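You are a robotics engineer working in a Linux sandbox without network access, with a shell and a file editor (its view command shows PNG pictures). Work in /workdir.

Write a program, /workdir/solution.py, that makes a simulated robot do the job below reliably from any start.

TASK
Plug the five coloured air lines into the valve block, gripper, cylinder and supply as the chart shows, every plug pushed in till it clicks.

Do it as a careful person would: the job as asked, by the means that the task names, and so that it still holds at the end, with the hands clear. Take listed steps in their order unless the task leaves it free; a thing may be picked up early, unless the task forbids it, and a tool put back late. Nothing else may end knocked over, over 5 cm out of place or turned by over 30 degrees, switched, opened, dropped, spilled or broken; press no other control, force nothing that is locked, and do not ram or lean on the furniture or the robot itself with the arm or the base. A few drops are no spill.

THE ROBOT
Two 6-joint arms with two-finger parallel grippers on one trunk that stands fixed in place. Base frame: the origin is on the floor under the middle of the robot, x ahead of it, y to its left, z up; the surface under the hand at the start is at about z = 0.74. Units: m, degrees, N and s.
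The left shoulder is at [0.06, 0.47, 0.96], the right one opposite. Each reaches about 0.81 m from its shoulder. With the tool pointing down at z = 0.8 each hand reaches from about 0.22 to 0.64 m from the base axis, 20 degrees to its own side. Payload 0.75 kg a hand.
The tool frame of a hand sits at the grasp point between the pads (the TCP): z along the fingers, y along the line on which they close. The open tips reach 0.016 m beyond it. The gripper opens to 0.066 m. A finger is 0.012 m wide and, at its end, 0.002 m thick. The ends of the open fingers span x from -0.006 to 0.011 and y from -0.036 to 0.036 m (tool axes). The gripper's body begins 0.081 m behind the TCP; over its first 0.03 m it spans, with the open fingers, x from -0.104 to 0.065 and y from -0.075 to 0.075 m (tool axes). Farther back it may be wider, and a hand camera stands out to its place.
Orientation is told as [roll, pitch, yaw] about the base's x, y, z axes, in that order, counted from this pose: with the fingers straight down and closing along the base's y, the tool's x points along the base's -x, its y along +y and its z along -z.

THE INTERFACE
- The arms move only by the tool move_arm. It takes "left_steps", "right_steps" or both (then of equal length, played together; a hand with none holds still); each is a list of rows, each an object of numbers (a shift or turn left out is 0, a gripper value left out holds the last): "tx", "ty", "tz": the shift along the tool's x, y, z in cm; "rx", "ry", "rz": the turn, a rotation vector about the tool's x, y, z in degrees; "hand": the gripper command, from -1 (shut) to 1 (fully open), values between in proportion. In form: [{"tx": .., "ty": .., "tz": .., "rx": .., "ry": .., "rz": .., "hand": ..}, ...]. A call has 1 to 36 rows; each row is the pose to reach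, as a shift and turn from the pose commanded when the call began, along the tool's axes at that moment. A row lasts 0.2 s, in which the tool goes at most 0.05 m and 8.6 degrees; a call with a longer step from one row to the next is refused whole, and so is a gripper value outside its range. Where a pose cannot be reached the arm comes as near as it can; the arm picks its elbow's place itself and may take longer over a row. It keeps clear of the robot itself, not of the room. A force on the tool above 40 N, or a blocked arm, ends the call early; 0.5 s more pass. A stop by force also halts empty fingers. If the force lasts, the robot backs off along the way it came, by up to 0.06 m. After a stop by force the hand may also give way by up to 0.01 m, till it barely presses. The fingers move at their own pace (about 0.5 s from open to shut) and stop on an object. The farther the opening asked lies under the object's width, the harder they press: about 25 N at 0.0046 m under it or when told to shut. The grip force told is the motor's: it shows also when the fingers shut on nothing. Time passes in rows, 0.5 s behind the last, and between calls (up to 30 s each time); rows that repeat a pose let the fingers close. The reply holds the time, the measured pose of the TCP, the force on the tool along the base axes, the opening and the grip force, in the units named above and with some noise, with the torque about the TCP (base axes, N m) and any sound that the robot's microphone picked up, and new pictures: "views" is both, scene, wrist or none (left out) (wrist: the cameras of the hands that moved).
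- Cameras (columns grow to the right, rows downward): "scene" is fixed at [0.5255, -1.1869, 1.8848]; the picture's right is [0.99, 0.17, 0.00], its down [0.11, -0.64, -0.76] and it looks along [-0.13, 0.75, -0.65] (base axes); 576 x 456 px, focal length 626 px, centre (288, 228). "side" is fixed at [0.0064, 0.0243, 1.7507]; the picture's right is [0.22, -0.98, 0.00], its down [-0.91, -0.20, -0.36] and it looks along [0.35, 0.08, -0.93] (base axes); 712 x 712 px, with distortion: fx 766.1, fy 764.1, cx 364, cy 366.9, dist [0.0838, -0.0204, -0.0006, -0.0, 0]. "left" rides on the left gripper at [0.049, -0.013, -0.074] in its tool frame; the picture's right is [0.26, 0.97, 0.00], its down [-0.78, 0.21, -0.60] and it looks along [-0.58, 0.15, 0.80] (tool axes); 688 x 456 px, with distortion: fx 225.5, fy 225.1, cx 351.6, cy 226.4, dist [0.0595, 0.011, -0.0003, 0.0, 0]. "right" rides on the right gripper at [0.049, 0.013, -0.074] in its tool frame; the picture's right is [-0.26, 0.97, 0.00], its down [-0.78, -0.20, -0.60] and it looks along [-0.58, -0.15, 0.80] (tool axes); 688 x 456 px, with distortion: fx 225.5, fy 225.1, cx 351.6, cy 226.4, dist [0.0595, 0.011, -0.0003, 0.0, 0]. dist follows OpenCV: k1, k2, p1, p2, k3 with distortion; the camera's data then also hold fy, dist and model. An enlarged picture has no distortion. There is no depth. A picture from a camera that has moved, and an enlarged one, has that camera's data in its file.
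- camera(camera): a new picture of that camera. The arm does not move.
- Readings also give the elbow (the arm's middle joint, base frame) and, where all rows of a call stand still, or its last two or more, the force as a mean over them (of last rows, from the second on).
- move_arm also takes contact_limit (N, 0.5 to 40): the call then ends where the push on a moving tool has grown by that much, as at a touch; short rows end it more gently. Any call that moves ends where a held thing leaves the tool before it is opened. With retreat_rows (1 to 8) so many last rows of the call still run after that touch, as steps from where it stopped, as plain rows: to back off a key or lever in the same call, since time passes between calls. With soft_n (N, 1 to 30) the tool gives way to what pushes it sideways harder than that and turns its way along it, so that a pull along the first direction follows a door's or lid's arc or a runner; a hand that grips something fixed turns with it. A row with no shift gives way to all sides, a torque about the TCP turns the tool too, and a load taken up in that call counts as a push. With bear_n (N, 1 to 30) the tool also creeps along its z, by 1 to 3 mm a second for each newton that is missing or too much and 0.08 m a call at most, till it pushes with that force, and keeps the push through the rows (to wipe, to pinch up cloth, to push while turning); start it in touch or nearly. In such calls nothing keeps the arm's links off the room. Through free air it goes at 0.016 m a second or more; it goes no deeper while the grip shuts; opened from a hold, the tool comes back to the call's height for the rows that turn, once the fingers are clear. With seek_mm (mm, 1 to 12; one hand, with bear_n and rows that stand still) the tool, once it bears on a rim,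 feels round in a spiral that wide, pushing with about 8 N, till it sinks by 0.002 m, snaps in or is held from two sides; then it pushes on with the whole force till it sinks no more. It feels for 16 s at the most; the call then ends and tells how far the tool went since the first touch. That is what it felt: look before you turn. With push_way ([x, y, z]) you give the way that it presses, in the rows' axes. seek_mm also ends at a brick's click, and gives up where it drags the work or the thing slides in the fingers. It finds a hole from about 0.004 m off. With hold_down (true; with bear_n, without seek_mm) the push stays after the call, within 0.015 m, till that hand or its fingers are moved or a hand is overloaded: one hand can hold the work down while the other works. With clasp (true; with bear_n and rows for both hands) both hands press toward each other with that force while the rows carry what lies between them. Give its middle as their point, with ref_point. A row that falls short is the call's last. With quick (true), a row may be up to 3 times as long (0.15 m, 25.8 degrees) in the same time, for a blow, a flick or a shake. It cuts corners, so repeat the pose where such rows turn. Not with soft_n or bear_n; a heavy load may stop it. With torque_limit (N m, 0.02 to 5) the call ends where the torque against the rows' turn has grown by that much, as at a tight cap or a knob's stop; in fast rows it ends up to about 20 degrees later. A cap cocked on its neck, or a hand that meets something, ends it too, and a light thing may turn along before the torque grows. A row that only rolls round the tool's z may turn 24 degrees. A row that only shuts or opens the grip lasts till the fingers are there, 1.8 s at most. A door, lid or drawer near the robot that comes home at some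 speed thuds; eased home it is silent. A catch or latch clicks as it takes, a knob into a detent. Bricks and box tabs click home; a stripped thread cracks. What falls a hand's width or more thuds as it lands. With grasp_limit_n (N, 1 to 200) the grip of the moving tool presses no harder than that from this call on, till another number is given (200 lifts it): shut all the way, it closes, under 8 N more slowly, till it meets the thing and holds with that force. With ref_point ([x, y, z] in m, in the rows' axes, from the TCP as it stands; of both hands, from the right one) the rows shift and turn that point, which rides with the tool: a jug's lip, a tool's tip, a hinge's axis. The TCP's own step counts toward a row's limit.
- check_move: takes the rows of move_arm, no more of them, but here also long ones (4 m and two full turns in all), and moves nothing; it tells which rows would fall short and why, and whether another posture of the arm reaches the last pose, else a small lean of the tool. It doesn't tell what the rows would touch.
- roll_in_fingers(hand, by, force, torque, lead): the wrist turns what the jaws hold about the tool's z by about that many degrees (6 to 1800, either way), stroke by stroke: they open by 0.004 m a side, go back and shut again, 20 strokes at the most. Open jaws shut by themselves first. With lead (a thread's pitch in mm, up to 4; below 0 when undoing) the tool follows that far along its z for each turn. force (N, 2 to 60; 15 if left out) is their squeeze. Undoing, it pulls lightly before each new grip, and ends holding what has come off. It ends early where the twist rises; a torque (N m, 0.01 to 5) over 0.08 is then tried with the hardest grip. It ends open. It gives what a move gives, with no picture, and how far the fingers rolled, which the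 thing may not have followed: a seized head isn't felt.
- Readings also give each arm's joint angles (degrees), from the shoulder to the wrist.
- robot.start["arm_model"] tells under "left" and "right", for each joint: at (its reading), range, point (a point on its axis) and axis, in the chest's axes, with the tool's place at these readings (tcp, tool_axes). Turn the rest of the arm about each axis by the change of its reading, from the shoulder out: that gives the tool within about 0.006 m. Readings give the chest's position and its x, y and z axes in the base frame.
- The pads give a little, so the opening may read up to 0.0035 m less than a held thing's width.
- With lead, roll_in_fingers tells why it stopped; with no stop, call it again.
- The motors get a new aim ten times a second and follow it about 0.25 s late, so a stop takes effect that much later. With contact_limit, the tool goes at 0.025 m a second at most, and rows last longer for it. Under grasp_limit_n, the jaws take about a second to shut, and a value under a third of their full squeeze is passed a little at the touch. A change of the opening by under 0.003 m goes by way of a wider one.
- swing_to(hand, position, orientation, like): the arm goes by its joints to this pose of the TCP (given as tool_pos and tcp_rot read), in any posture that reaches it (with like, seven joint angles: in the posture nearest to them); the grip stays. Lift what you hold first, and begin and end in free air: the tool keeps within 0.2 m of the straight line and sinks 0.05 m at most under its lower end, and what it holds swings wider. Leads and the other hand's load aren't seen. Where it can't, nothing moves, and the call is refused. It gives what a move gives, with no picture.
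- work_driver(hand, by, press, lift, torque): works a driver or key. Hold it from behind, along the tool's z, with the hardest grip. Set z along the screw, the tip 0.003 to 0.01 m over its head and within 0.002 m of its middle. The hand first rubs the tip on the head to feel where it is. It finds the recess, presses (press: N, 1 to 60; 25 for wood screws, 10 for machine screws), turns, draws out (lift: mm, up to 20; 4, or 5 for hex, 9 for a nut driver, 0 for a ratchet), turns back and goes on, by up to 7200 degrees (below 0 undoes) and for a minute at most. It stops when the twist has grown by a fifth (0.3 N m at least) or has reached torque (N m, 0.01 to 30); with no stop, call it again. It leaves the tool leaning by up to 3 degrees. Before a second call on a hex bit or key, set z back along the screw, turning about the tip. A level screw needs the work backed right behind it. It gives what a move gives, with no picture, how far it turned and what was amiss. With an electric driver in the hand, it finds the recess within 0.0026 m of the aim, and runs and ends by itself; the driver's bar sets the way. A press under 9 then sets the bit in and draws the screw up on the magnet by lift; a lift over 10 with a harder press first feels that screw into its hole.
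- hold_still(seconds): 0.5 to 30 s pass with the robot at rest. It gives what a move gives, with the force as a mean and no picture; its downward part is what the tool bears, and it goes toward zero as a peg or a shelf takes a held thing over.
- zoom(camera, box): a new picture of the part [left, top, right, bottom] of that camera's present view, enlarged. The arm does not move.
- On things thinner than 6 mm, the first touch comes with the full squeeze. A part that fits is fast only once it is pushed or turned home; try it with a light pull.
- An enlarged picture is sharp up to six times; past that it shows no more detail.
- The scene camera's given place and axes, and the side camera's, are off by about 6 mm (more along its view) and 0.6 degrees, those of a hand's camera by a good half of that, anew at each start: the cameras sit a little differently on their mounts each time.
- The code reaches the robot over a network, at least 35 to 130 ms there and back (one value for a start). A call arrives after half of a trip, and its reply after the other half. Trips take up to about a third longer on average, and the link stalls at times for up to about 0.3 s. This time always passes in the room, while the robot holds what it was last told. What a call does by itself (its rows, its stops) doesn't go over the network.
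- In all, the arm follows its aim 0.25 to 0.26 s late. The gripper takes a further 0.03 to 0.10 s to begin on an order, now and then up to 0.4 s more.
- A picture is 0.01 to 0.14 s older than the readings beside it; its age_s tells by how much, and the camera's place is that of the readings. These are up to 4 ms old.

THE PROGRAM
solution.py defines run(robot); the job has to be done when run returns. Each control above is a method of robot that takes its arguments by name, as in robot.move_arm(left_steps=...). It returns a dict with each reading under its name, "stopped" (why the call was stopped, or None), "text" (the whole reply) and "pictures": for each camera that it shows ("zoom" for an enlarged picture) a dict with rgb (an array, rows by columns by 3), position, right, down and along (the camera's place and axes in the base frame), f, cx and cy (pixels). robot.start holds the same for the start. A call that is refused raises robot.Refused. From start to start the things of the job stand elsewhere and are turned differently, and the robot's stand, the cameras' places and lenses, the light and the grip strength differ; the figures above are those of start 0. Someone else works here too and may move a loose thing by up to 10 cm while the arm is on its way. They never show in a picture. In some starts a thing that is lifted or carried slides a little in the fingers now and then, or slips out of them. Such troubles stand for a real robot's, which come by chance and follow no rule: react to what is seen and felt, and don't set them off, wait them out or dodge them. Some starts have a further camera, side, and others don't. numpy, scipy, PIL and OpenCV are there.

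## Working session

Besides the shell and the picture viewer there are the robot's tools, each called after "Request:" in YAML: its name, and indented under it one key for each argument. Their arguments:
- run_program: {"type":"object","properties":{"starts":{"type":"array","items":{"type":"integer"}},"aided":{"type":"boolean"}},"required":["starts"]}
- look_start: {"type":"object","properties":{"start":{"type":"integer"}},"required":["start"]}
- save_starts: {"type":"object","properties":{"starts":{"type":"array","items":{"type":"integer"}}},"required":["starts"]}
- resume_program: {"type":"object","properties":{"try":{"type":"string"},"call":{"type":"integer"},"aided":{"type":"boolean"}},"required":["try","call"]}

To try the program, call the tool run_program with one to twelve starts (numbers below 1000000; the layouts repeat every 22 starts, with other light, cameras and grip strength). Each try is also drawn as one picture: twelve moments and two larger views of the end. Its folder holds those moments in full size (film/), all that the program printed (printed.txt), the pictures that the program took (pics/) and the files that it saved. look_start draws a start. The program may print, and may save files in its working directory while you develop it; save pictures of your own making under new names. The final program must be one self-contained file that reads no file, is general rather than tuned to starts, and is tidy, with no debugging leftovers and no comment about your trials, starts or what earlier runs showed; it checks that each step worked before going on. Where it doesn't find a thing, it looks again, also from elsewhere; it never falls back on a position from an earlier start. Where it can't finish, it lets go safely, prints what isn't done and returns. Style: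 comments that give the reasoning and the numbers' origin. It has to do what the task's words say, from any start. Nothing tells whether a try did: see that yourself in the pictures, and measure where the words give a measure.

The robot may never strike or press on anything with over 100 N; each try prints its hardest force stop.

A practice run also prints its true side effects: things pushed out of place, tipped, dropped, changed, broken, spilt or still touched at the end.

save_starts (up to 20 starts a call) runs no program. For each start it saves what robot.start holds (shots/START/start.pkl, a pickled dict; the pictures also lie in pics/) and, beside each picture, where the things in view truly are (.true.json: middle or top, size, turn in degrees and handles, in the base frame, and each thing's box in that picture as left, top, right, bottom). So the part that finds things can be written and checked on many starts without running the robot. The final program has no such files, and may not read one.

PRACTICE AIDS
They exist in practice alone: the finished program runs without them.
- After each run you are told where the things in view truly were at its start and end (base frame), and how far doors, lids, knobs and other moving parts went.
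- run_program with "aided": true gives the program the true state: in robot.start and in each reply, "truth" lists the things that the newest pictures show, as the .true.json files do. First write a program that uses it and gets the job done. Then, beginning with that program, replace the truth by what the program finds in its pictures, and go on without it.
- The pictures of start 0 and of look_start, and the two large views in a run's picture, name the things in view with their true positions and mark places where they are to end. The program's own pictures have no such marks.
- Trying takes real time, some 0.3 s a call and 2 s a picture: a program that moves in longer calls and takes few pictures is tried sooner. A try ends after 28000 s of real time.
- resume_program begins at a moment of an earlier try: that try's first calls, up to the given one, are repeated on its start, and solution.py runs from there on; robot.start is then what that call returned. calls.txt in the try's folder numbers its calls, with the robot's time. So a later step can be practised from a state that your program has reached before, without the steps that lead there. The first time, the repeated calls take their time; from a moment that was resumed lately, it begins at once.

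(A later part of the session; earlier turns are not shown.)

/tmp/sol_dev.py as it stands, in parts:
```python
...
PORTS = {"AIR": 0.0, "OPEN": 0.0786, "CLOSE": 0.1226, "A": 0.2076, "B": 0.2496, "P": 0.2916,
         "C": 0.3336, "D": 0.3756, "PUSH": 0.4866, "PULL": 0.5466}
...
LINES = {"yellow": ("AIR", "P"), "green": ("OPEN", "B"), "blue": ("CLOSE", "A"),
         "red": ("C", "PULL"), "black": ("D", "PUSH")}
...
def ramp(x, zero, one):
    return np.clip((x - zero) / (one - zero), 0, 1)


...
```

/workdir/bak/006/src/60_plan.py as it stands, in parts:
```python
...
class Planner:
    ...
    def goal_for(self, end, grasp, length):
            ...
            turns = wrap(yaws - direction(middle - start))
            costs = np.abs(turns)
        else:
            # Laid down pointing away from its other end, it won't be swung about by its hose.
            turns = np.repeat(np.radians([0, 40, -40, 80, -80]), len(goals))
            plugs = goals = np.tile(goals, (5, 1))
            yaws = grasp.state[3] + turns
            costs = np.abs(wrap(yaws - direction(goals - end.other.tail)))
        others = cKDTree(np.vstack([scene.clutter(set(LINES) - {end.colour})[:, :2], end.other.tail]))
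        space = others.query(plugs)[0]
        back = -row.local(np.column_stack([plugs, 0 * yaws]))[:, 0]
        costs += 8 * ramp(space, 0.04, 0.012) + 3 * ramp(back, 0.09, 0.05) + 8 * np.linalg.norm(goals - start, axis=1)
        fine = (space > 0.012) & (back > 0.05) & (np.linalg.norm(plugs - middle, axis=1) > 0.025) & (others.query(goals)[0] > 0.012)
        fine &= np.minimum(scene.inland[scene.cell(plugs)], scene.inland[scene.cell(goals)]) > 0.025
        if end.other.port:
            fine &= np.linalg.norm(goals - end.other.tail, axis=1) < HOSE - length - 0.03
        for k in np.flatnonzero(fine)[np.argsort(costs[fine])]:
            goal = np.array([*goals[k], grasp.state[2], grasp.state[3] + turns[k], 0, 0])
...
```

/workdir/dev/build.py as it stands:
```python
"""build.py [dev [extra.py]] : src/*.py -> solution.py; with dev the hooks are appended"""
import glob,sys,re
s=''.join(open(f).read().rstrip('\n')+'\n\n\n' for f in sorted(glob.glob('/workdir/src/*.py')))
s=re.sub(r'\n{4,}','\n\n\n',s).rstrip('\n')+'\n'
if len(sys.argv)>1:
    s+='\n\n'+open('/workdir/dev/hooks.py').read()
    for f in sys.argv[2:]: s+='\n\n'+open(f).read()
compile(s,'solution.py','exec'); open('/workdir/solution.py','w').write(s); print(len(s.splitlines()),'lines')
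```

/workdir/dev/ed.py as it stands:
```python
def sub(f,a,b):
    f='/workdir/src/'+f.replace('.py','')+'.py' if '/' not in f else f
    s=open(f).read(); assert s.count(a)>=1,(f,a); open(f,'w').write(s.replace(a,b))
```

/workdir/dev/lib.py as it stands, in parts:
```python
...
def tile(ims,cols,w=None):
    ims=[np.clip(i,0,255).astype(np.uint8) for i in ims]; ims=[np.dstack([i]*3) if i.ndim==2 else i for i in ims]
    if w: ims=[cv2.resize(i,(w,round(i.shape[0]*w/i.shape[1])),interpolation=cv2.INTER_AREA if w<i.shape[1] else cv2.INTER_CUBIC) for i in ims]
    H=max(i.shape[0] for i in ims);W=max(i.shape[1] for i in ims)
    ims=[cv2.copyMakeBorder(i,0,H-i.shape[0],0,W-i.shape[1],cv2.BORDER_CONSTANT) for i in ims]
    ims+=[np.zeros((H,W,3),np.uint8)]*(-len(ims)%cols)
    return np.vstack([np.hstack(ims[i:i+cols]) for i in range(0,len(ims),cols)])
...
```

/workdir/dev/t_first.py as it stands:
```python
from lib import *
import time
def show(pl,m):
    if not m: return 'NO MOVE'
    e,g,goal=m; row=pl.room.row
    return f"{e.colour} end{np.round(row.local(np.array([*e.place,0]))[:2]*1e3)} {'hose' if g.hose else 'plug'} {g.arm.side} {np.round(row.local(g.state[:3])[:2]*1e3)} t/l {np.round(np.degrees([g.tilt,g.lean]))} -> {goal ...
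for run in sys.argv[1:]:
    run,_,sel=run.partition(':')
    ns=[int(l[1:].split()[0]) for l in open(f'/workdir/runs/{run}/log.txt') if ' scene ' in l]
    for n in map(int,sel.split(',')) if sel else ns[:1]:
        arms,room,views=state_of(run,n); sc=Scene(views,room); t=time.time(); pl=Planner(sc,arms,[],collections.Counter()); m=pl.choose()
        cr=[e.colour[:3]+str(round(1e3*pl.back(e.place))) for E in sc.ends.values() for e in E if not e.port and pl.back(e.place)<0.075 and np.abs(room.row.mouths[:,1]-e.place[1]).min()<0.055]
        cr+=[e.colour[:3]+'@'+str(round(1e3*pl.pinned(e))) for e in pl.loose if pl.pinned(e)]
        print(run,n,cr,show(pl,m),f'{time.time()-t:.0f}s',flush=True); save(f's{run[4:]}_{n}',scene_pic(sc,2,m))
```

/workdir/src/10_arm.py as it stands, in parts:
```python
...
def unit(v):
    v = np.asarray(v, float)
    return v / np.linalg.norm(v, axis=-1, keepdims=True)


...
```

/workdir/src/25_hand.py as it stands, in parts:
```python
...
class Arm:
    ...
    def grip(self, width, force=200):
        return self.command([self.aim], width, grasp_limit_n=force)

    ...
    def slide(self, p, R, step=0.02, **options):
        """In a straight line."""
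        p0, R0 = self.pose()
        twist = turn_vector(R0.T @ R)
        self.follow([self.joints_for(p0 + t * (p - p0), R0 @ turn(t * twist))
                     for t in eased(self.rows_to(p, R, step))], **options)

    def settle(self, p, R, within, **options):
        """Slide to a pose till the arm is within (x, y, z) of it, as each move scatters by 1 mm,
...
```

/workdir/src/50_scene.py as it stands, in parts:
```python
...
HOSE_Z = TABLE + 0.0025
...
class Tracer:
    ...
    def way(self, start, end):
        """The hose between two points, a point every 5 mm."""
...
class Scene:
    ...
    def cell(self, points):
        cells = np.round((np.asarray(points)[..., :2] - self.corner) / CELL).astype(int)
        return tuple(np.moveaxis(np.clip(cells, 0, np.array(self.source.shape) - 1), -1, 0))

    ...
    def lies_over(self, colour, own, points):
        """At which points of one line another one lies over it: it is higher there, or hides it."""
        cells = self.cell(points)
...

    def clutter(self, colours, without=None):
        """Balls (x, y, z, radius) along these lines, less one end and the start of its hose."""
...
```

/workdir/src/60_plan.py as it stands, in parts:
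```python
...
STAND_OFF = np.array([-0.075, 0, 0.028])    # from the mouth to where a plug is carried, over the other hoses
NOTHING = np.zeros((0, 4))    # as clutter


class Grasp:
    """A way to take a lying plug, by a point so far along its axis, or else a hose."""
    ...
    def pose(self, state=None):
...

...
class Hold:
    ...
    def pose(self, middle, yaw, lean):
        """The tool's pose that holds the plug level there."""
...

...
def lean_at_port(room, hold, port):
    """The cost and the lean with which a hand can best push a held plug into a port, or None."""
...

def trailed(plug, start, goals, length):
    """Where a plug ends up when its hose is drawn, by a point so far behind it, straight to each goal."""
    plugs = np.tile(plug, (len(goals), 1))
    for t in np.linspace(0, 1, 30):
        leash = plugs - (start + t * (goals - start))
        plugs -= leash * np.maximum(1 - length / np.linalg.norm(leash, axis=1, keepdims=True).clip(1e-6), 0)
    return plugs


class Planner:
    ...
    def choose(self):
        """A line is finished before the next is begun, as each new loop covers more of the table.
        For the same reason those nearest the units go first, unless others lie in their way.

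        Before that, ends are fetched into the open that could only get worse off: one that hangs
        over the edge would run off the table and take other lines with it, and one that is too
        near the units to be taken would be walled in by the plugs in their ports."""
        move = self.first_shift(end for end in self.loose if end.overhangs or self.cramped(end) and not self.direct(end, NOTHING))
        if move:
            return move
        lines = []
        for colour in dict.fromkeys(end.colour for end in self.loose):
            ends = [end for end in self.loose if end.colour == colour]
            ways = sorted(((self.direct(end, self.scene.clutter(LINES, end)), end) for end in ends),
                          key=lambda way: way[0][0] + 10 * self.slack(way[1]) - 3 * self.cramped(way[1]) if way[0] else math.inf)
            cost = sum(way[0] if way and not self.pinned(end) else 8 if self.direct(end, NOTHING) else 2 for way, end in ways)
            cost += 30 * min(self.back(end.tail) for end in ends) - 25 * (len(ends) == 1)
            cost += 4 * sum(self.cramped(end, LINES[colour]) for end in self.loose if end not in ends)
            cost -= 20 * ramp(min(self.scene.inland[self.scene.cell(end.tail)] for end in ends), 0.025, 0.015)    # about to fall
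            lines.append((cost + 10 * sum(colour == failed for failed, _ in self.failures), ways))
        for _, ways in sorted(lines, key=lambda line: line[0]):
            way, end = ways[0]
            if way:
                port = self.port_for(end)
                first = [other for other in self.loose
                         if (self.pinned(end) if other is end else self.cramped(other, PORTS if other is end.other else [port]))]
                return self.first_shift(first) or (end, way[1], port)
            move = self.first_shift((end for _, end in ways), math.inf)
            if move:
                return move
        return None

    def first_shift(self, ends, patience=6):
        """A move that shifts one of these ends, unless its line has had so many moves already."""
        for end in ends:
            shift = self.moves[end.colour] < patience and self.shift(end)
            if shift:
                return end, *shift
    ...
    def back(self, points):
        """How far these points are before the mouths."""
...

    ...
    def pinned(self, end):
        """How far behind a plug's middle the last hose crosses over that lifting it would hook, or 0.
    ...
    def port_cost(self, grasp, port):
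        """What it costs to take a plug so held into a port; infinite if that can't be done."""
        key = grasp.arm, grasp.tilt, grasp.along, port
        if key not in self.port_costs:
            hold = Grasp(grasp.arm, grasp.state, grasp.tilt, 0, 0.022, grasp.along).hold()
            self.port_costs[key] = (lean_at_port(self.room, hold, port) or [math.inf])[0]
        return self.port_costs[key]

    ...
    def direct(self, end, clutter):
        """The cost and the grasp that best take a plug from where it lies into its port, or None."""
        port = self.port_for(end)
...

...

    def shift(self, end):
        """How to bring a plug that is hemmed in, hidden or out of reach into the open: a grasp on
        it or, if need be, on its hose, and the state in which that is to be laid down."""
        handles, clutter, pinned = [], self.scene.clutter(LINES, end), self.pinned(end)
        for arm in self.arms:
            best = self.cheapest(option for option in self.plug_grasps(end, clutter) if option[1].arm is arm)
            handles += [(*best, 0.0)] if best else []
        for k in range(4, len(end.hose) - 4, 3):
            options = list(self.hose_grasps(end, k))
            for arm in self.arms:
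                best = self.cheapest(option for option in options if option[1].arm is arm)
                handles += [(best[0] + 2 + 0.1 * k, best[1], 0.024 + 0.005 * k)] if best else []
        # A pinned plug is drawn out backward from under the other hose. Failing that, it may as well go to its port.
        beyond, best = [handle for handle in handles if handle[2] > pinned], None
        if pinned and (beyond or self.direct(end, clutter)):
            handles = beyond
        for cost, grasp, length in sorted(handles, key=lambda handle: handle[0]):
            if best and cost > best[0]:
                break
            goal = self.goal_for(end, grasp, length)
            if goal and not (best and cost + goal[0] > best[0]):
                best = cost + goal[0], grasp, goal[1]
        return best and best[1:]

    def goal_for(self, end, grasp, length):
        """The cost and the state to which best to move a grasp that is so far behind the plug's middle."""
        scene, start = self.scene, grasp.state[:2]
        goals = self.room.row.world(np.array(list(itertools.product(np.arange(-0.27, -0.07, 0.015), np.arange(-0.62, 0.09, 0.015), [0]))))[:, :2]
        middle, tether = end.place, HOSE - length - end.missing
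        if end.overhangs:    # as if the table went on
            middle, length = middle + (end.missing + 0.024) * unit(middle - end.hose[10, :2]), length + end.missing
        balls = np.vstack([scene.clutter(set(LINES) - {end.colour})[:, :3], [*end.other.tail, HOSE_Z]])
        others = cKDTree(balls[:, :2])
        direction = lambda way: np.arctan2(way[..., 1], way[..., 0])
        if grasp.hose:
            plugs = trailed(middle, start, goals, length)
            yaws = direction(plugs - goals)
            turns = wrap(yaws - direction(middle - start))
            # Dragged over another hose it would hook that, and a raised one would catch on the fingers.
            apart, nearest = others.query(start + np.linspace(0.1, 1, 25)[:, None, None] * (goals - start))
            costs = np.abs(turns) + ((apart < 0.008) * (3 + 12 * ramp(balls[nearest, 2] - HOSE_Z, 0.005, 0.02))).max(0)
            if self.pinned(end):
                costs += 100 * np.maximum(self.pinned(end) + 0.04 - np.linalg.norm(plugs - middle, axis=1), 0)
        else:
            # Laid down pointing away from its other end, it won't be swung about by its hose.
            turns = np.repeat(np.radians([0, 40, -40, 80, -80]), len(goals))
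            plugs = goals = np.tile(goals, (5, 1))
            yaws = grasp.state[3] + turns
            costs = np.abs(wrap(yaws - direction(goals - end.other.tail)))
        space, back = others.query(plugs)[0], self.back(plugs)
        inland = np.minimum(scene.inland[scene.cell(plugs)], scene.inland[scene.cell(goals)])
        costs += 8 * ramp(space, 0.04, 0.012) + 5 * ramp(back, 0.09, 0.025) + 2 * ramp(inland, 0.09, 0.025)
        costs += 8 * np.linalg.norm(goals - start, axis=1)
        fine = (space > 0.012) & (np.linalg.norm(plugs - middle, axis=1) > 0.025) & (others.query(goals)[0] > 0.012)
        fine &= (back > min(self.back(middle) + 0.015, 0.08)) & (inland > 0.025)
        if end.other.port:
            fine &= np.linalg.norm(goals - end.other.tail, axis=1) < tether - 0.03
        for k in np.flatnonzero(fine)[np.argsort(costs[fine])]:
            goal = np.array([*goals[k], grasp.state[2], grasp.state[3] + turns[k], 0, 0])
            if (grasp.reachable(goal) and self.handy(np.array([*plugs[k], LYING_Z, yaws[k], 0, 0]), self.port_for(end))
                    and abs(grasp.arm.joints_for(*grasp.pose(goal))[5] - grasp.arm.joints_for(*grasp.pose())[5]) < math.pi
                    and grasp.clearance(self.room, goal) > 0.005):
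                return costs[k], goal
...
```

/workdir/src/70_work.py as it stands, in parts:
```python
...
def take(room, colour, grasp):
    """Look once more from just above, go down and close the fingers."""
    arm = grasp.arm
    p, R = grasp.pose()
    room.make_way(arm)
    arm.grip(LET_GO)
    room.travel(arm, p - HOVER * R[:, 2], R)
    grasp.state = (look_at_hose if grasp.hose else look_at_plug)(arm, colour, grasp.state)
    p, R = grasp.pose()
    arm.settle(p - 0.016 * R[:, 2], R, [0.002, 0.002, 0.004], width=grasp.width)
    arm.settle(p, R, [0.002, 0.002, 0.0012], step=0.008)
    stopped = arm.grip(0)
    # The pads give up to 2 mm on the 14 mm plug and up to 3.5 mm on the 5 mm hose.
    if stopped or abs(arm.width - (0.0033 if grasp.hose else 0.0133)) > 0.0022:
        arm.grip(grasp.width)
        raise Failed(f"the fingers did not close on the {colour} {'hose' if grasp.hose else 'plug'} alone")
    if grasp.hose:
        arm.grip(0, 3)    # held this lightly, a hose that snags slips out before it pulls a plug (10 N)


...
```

```bash
cd /workdir/dev; python3 - <<'E'
from ed import sub
sub('60_plan','''def trailed(plug, start, goals, length):
    """Where a plug ends up when its hose is drawn, by a point so far behind it, straight to each goal."""
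    plugs = np.tile(plug, (len(goals), 1))
    for t in np.linspace(0, 1, 30):
        leash = plugs - (start + t * (goals - start))
        plugs -= leash * np.maximum(1 - length / np.linalg.norm(leash, axis=1, keepdims=True).clip(1e-6), 0)
    return plugs
''','''def dragged(plug, start, goals, length):
    """Where a plug ends up when its hose is dragged, by a point so far behind it, straight to each
    goal. Drawn, it trails. Pushed, the hose bows by 20 mm and then shoves it like a rod."""
    plugs, shortest = np.tile(plug, (len(goals), 1)), np.linalg.norm(plug - start) - 0.02
    for t in np.linspace(0, 1, 30):
        hands = start + t * (goals - start)
        plugs = hands + unit(plugs - hands) * np.linalg.norm(plugs - hands, axis=1, keepdims=True).clip(shortest, length)
    return plugs
''')
sub('60_plan','''        For the same reason those nearest the units go first, unless others lie in their way.
''','''        For the same reason those nearest the units go first, unless others lie in their way.
        A plug left under a loop of the row's other half will hook it and draw it across. The
        three lines of the left half go first, as that leaves only two such plugs.
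''')
sub('60_plan','''            cost += 30 * min(self.back(end.tail) for end in ends) - 25 * (len(ends) == 1)
''','''            cost += 30 * min(self.back(end.tail) for end in ends) - 35 * (len(ends) == 1)
            cost += 18 * (PORTS[LINES[colour][0]] > PORTS["P"])
''')
sub('60_plan','''            cost -= 20 * ramp(''','''            cost -= 30 * ramp(''')
sub('60_plan','''cost + 10 * sum(colour == failed''','''cost + 4 * sum(colour == failed''')
sub('60_plan','''            move = self.first_shift((end for _, end in ways), math.inf)
            if move:
                return move
        return None

    def first_shift(self, ends, patience=6):
        """A move that shifts one of these ends, unless its line has had so many moves already."""
        for end in ends:
            shift = self.moves[end.colour] < patience and self.shift(end)
''','''            move = self.first_shift((end for _, end in ways), math.inf)
            if move:
                return move
        return self.first_shift(self.loose, math.inf, math.inf)

    def first_shift(self, ends, patience=6, limit=RISKY):
        """A move that shifts one of these ends, unless its line has had so many moves already."""
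        for end in ends:
            shift = self.moves[end.colour] < patience and self.shift(end, limit)
''')
sub('60_plan','''NOTHING = np.zeros((0, 4))    # as clutter
''','''NOTHING = np.zeros((0, 4))    # as clutter
RISKY = 25          # the cost of a move that may pull out a plug; an easy one costs 1 to 5
''')
sub('60_plan','''        """What it costs to take a plug so held into a port; infinite if that can't be done."""
        key = grasp.arm, grasp.tilt, grasp.along, port
        if key not in self.port_costs:
            hold = Grasp(grasp.arm, grasp.state, grasp.tilt, 0, 0.022, grasp.along).hold()
            self.port_costs[key] = (lean_at_port(self.room, hold, port) or [math.inf])[0]
''','''        """What it costs to take a plug so held into a port, even if its hose pitches it by 5 degrees
        in the fingers; infinite if that can't be done."""
        key = grasp.arm, grasp.tilt, grasp.along, port
        if key not in self.port_costs:
            holds = [Grasp(grasp.arm, grasp.state, grasp.tilt + pitch, 0, 0.022, grasp.along).hold() for pitch in np.radians([-5, 5])]
            self.port_costs[key] = np.mean([(lean_at_port(self.room, hold, port) or [math.inf])[0] for hold in holds])
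''')
sub('60_plan','''    def shift(self, end):''','''    def shift(self, end, limit):''')
sub('60_plan','''        beyond, best = [handle for handle in handles if handle[2] > pinned], None
        if pinned and (beyond or self.direct(end, clutter)):
            handles = beyond
        for cost, grasp, length in sorted(handles, key=lambda handle: handle[0]):
            if best and cost > best[0]:
                break
            goal = self.goal_for(end, grasp, length)
            if goal and not (best and cost + goal[0] > best[0]):
                best = cost + goal[0], grasp, goal[1]
        return best and best[1:]

    def goal_for(self, end, grasp, length):
''','''        beyond, best = [handle for handle in handles if handle[2] > pinned], None
        if pinned and (beyond or self.direct(end, clutter)):
            handles = beyond
        for cost, grasp, length in sorted(handles, key=lambda handle: handle[0]):
            goal = cost < limit and self.goal_for(end, grasp, length, limit - cost)
            if goal:
                limit, best = cost + goal[0], (grasp, goal[1])
        return best

    def margin(self, points):
        """How far these points are from the table's edge and from the small parts 0.2 m left of the row."""
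        return np.minimum(self.scene.inland[self.scene.cell(points)], self.room.row.origin[1] + 0.19 - points[..., 1])

    def crossing(self, end, start, goals):
        """The cost of dragging a hose over the other lines on the way to each goal. One that lies
        over it is swept along, and a raised one catches on the fingers: if that is held fast by
        its ports, a plug gives way."""
        ways, costs = start + np.linspace(0.05, 1, 30)[:, None, None] * (goals - start), 0
        for colour, ends in self.scene.ends.items():
            if ends and colour != end.colour:
                balls = self.scene.clutter([colour])
                apart, nearest = cKDTree(balls[:, :2]).query(ways)
                fast = all(other.port for other in ends) | (balls[nearest, 2] > HOSE_Z + 0.008)
                cost = 4 if self.scene.lies_over(colour, end.colour, end.hose).any() else 2
                costs += ((apart < 0.008) * np.where(fast, RISKY, cost)).max(0)
        return costs

    def goal_for(self, end, grasp, length, limit=math.inf):
''')
sub('60_plan','''        balls = np.vstack([scene.clutter(set(LINES) - {end.colour})[:, :3], [*end.other.tail, HOSE_Z]])
        others = cKDTree(balls[:, :2])
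''','''        others = cKDTree(np.vstack([scene.clutter(set(LINES) - {end.colour})[:, :2], end.other.tail]))
''')
sub('60_plan','''            plugs = trailed(middle, start, goals, length)
''','''            plugs = dragged(middle, start, goals, length)
''')
sub('60_plan','''            # Dragged over another hose it would hook that, and a raised one would catch on the fingers.
            apart, nearest = others.query(start + np.linspace(0.1, 1, 25)[:, None, None] * (goals - start))
            costs = np.abs(turns) + ((apart < 0.008) * (3 + 12 * ramp(balls[nearest, 2] - HOSE_Z, 0.005, 0.02))).max(0)
            if self.pinned(end):
                costs += 100 * np.maximum(self.pinned(end) + 0.04 - np.linalg.norm(plugs - middle, axis=1), 0)
''','''            costs = np.abs(turns) + self.crossing(end, start, goals)
            if self.pinned(end):
                costs += 100 * np.maximum(self.pinned(end) + 0.04 - np.linalg.norm(plugs - middle, axis=1), 0)
            if not end.other.port:
                far = dragged(end.other.place, start, goals, tether + 0.048)
                costs += 12 * np.linalg.norm(far - end.other.place, axis=1)
                costs += 100 * ramp(self.margin(far) - min(self.margin(end.other.place), 0.045), 0, -0.03)
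''')
sub('60_plan','''        inland = np.minimum(scene.inland[scene.cell(plugs)], scene.inland[scene.cell(goals)])
''','''        inland = np.minimum(self.margin(plugs), self.margin(goals))
''')
sub('60_plan','''(back > min(self.back(middle) + 0.015, 0.08)) & (inland > 0.025)''','''(back > min(self.back(middle) + 0.015, 0.08)) & (inland > 0.025) & (costs < limit)''')
sub('70_work','''    arm.settle(p, R, [0.002, 0.002, 0.0012], step=0.008)
    stopped = arm.grip(0)
''','''    arm.settle(p, R, [0.002, 0.002, 0.0012], step=0.008)
    if grasp.hose:    # 2 N on the table let the hand sink as a leaning finger closes and so rises
        arm.slide(arm.pose()[0] - [0, 0, 0.003], R)
    stopped = arm.grip(0)
''')
E
grep -n "def unit" -A3 ../src/10_arm.py; grep -n "def ramp" -A4 ../src/*.py; time python3 t_first.py 027_start37:44,117,292,379,404 027_start40:44,76,480 027_start39:44,195,505 027_start34 027_start35 027_start41
```

```text
24:def unit(v):
25-    v = np.asarray(v, float)
26-    return v / np.linalg.norm(v, axis=-1, keepdims=True)
27-
../src/20_view.py:47:def ramp(x, zero, one):
../src/20_view.py-48-    return np.clip((x - zero) / (one - zero), 0, 1)
../src/20_view.py-49-
../src/20_view.py-50-
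../src/20_view.py-51-def hue_near(rgb, hue, width):
027_start37 44 ['yel4', 'gre36', 'gre5'] yellow end[  -4. -411.] hose left [ -53. -288.] t/l [ 5. 12.] -> [-180. -260.] 1s
027_start37 117 ['yel63', 'gre10'] green end[-10. -63.] hose left [ -17. -124.] t/l [ 20. -22.] -> [-210. -215.] 1s
027_start37 292 ['bla@59', 'bla@15', 'gre@59', 'yel@17', 'gre@119'] yellow end[-151. -353.] hose left [-129. -204.] t/l [5. 0.] -> [ -75. -155.] 1s
027_start37 379 ['bla@39', 'gre@55', 'gre@119'] green end[-113. -201.] hose right [-157. -576.] t/l [5. 0.] -> [-210. -410.] 2s
027_start37 404 ['bla@29', 'bla@59'] green end[-188. -667.] hose right [-175. -653.] t/l [5. 0.] -> [-210. -500.] 1s
027_start40 44 ['yel57', 'gre10', 'bla40', 'bla@59'] yellow end[ -57. -407.] plug right [ -57. -407.] t/l [20. 20.] -> P 1s
027_start40 76 ['yel57', 'gre10', 'bla41', 'bla@59', 'gre@41'] green end[-10. -97.] hose left [ -20. -230.] t/l [  5. -22.] -> [-195. -170.] 1s
027_start40 480 [] green end[-106. -463.] plug right [-106. -463.] t/l [28.  0.] -> [-120. -410.] 0s
027_start39 44 ['gre2', 'blu62', 'bla36', 'bla63'] green end[-2. 45.] hose left [-14. -42.] t/l [  5. -22.] -> [-120.  -35.] 1s
027_start39 195 ['gre69', 'bla28', 'gre@59', 'bla@59'] blue end[-123. -468.] plug right [-123. -468.] t/l [36. 10.] -> A 1s
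027_start39 505 [] blue end[ -91. -474.] hose left [-140. -182.] t/l [ 20. -22.] -> [-120.  -65.] 1s
027_start34 44 ['gre28', 'gre9'] green end[ -9. -70.] hose left [ -20. -144.] t/l [  5. -22.] -> [-180.  -95.] 1s
027_start35 44 ['yel54', 'yel10', 'gre61', 'bla10'] black end[ -10. -566.] hose right [ -19. -492.] t/l [ 5. 22.] -> [-165. -530.] 1s
027_start41 44 ['yel50', 'yel61', 'blu10', 'yel@59'] yellow end[-50. -94.] plug left [-50. -94.] t/l [ 20. -20.] -> [-120.  -95.] 2s
real	0m40.782s
user	0m40.296s
sys	0m0.938s
```

```bash
cd /workdir; mkdir -p bak/008; cp src/*.py bak/008/; python3 dev/build.py dev
```

```text
1752 lines
```

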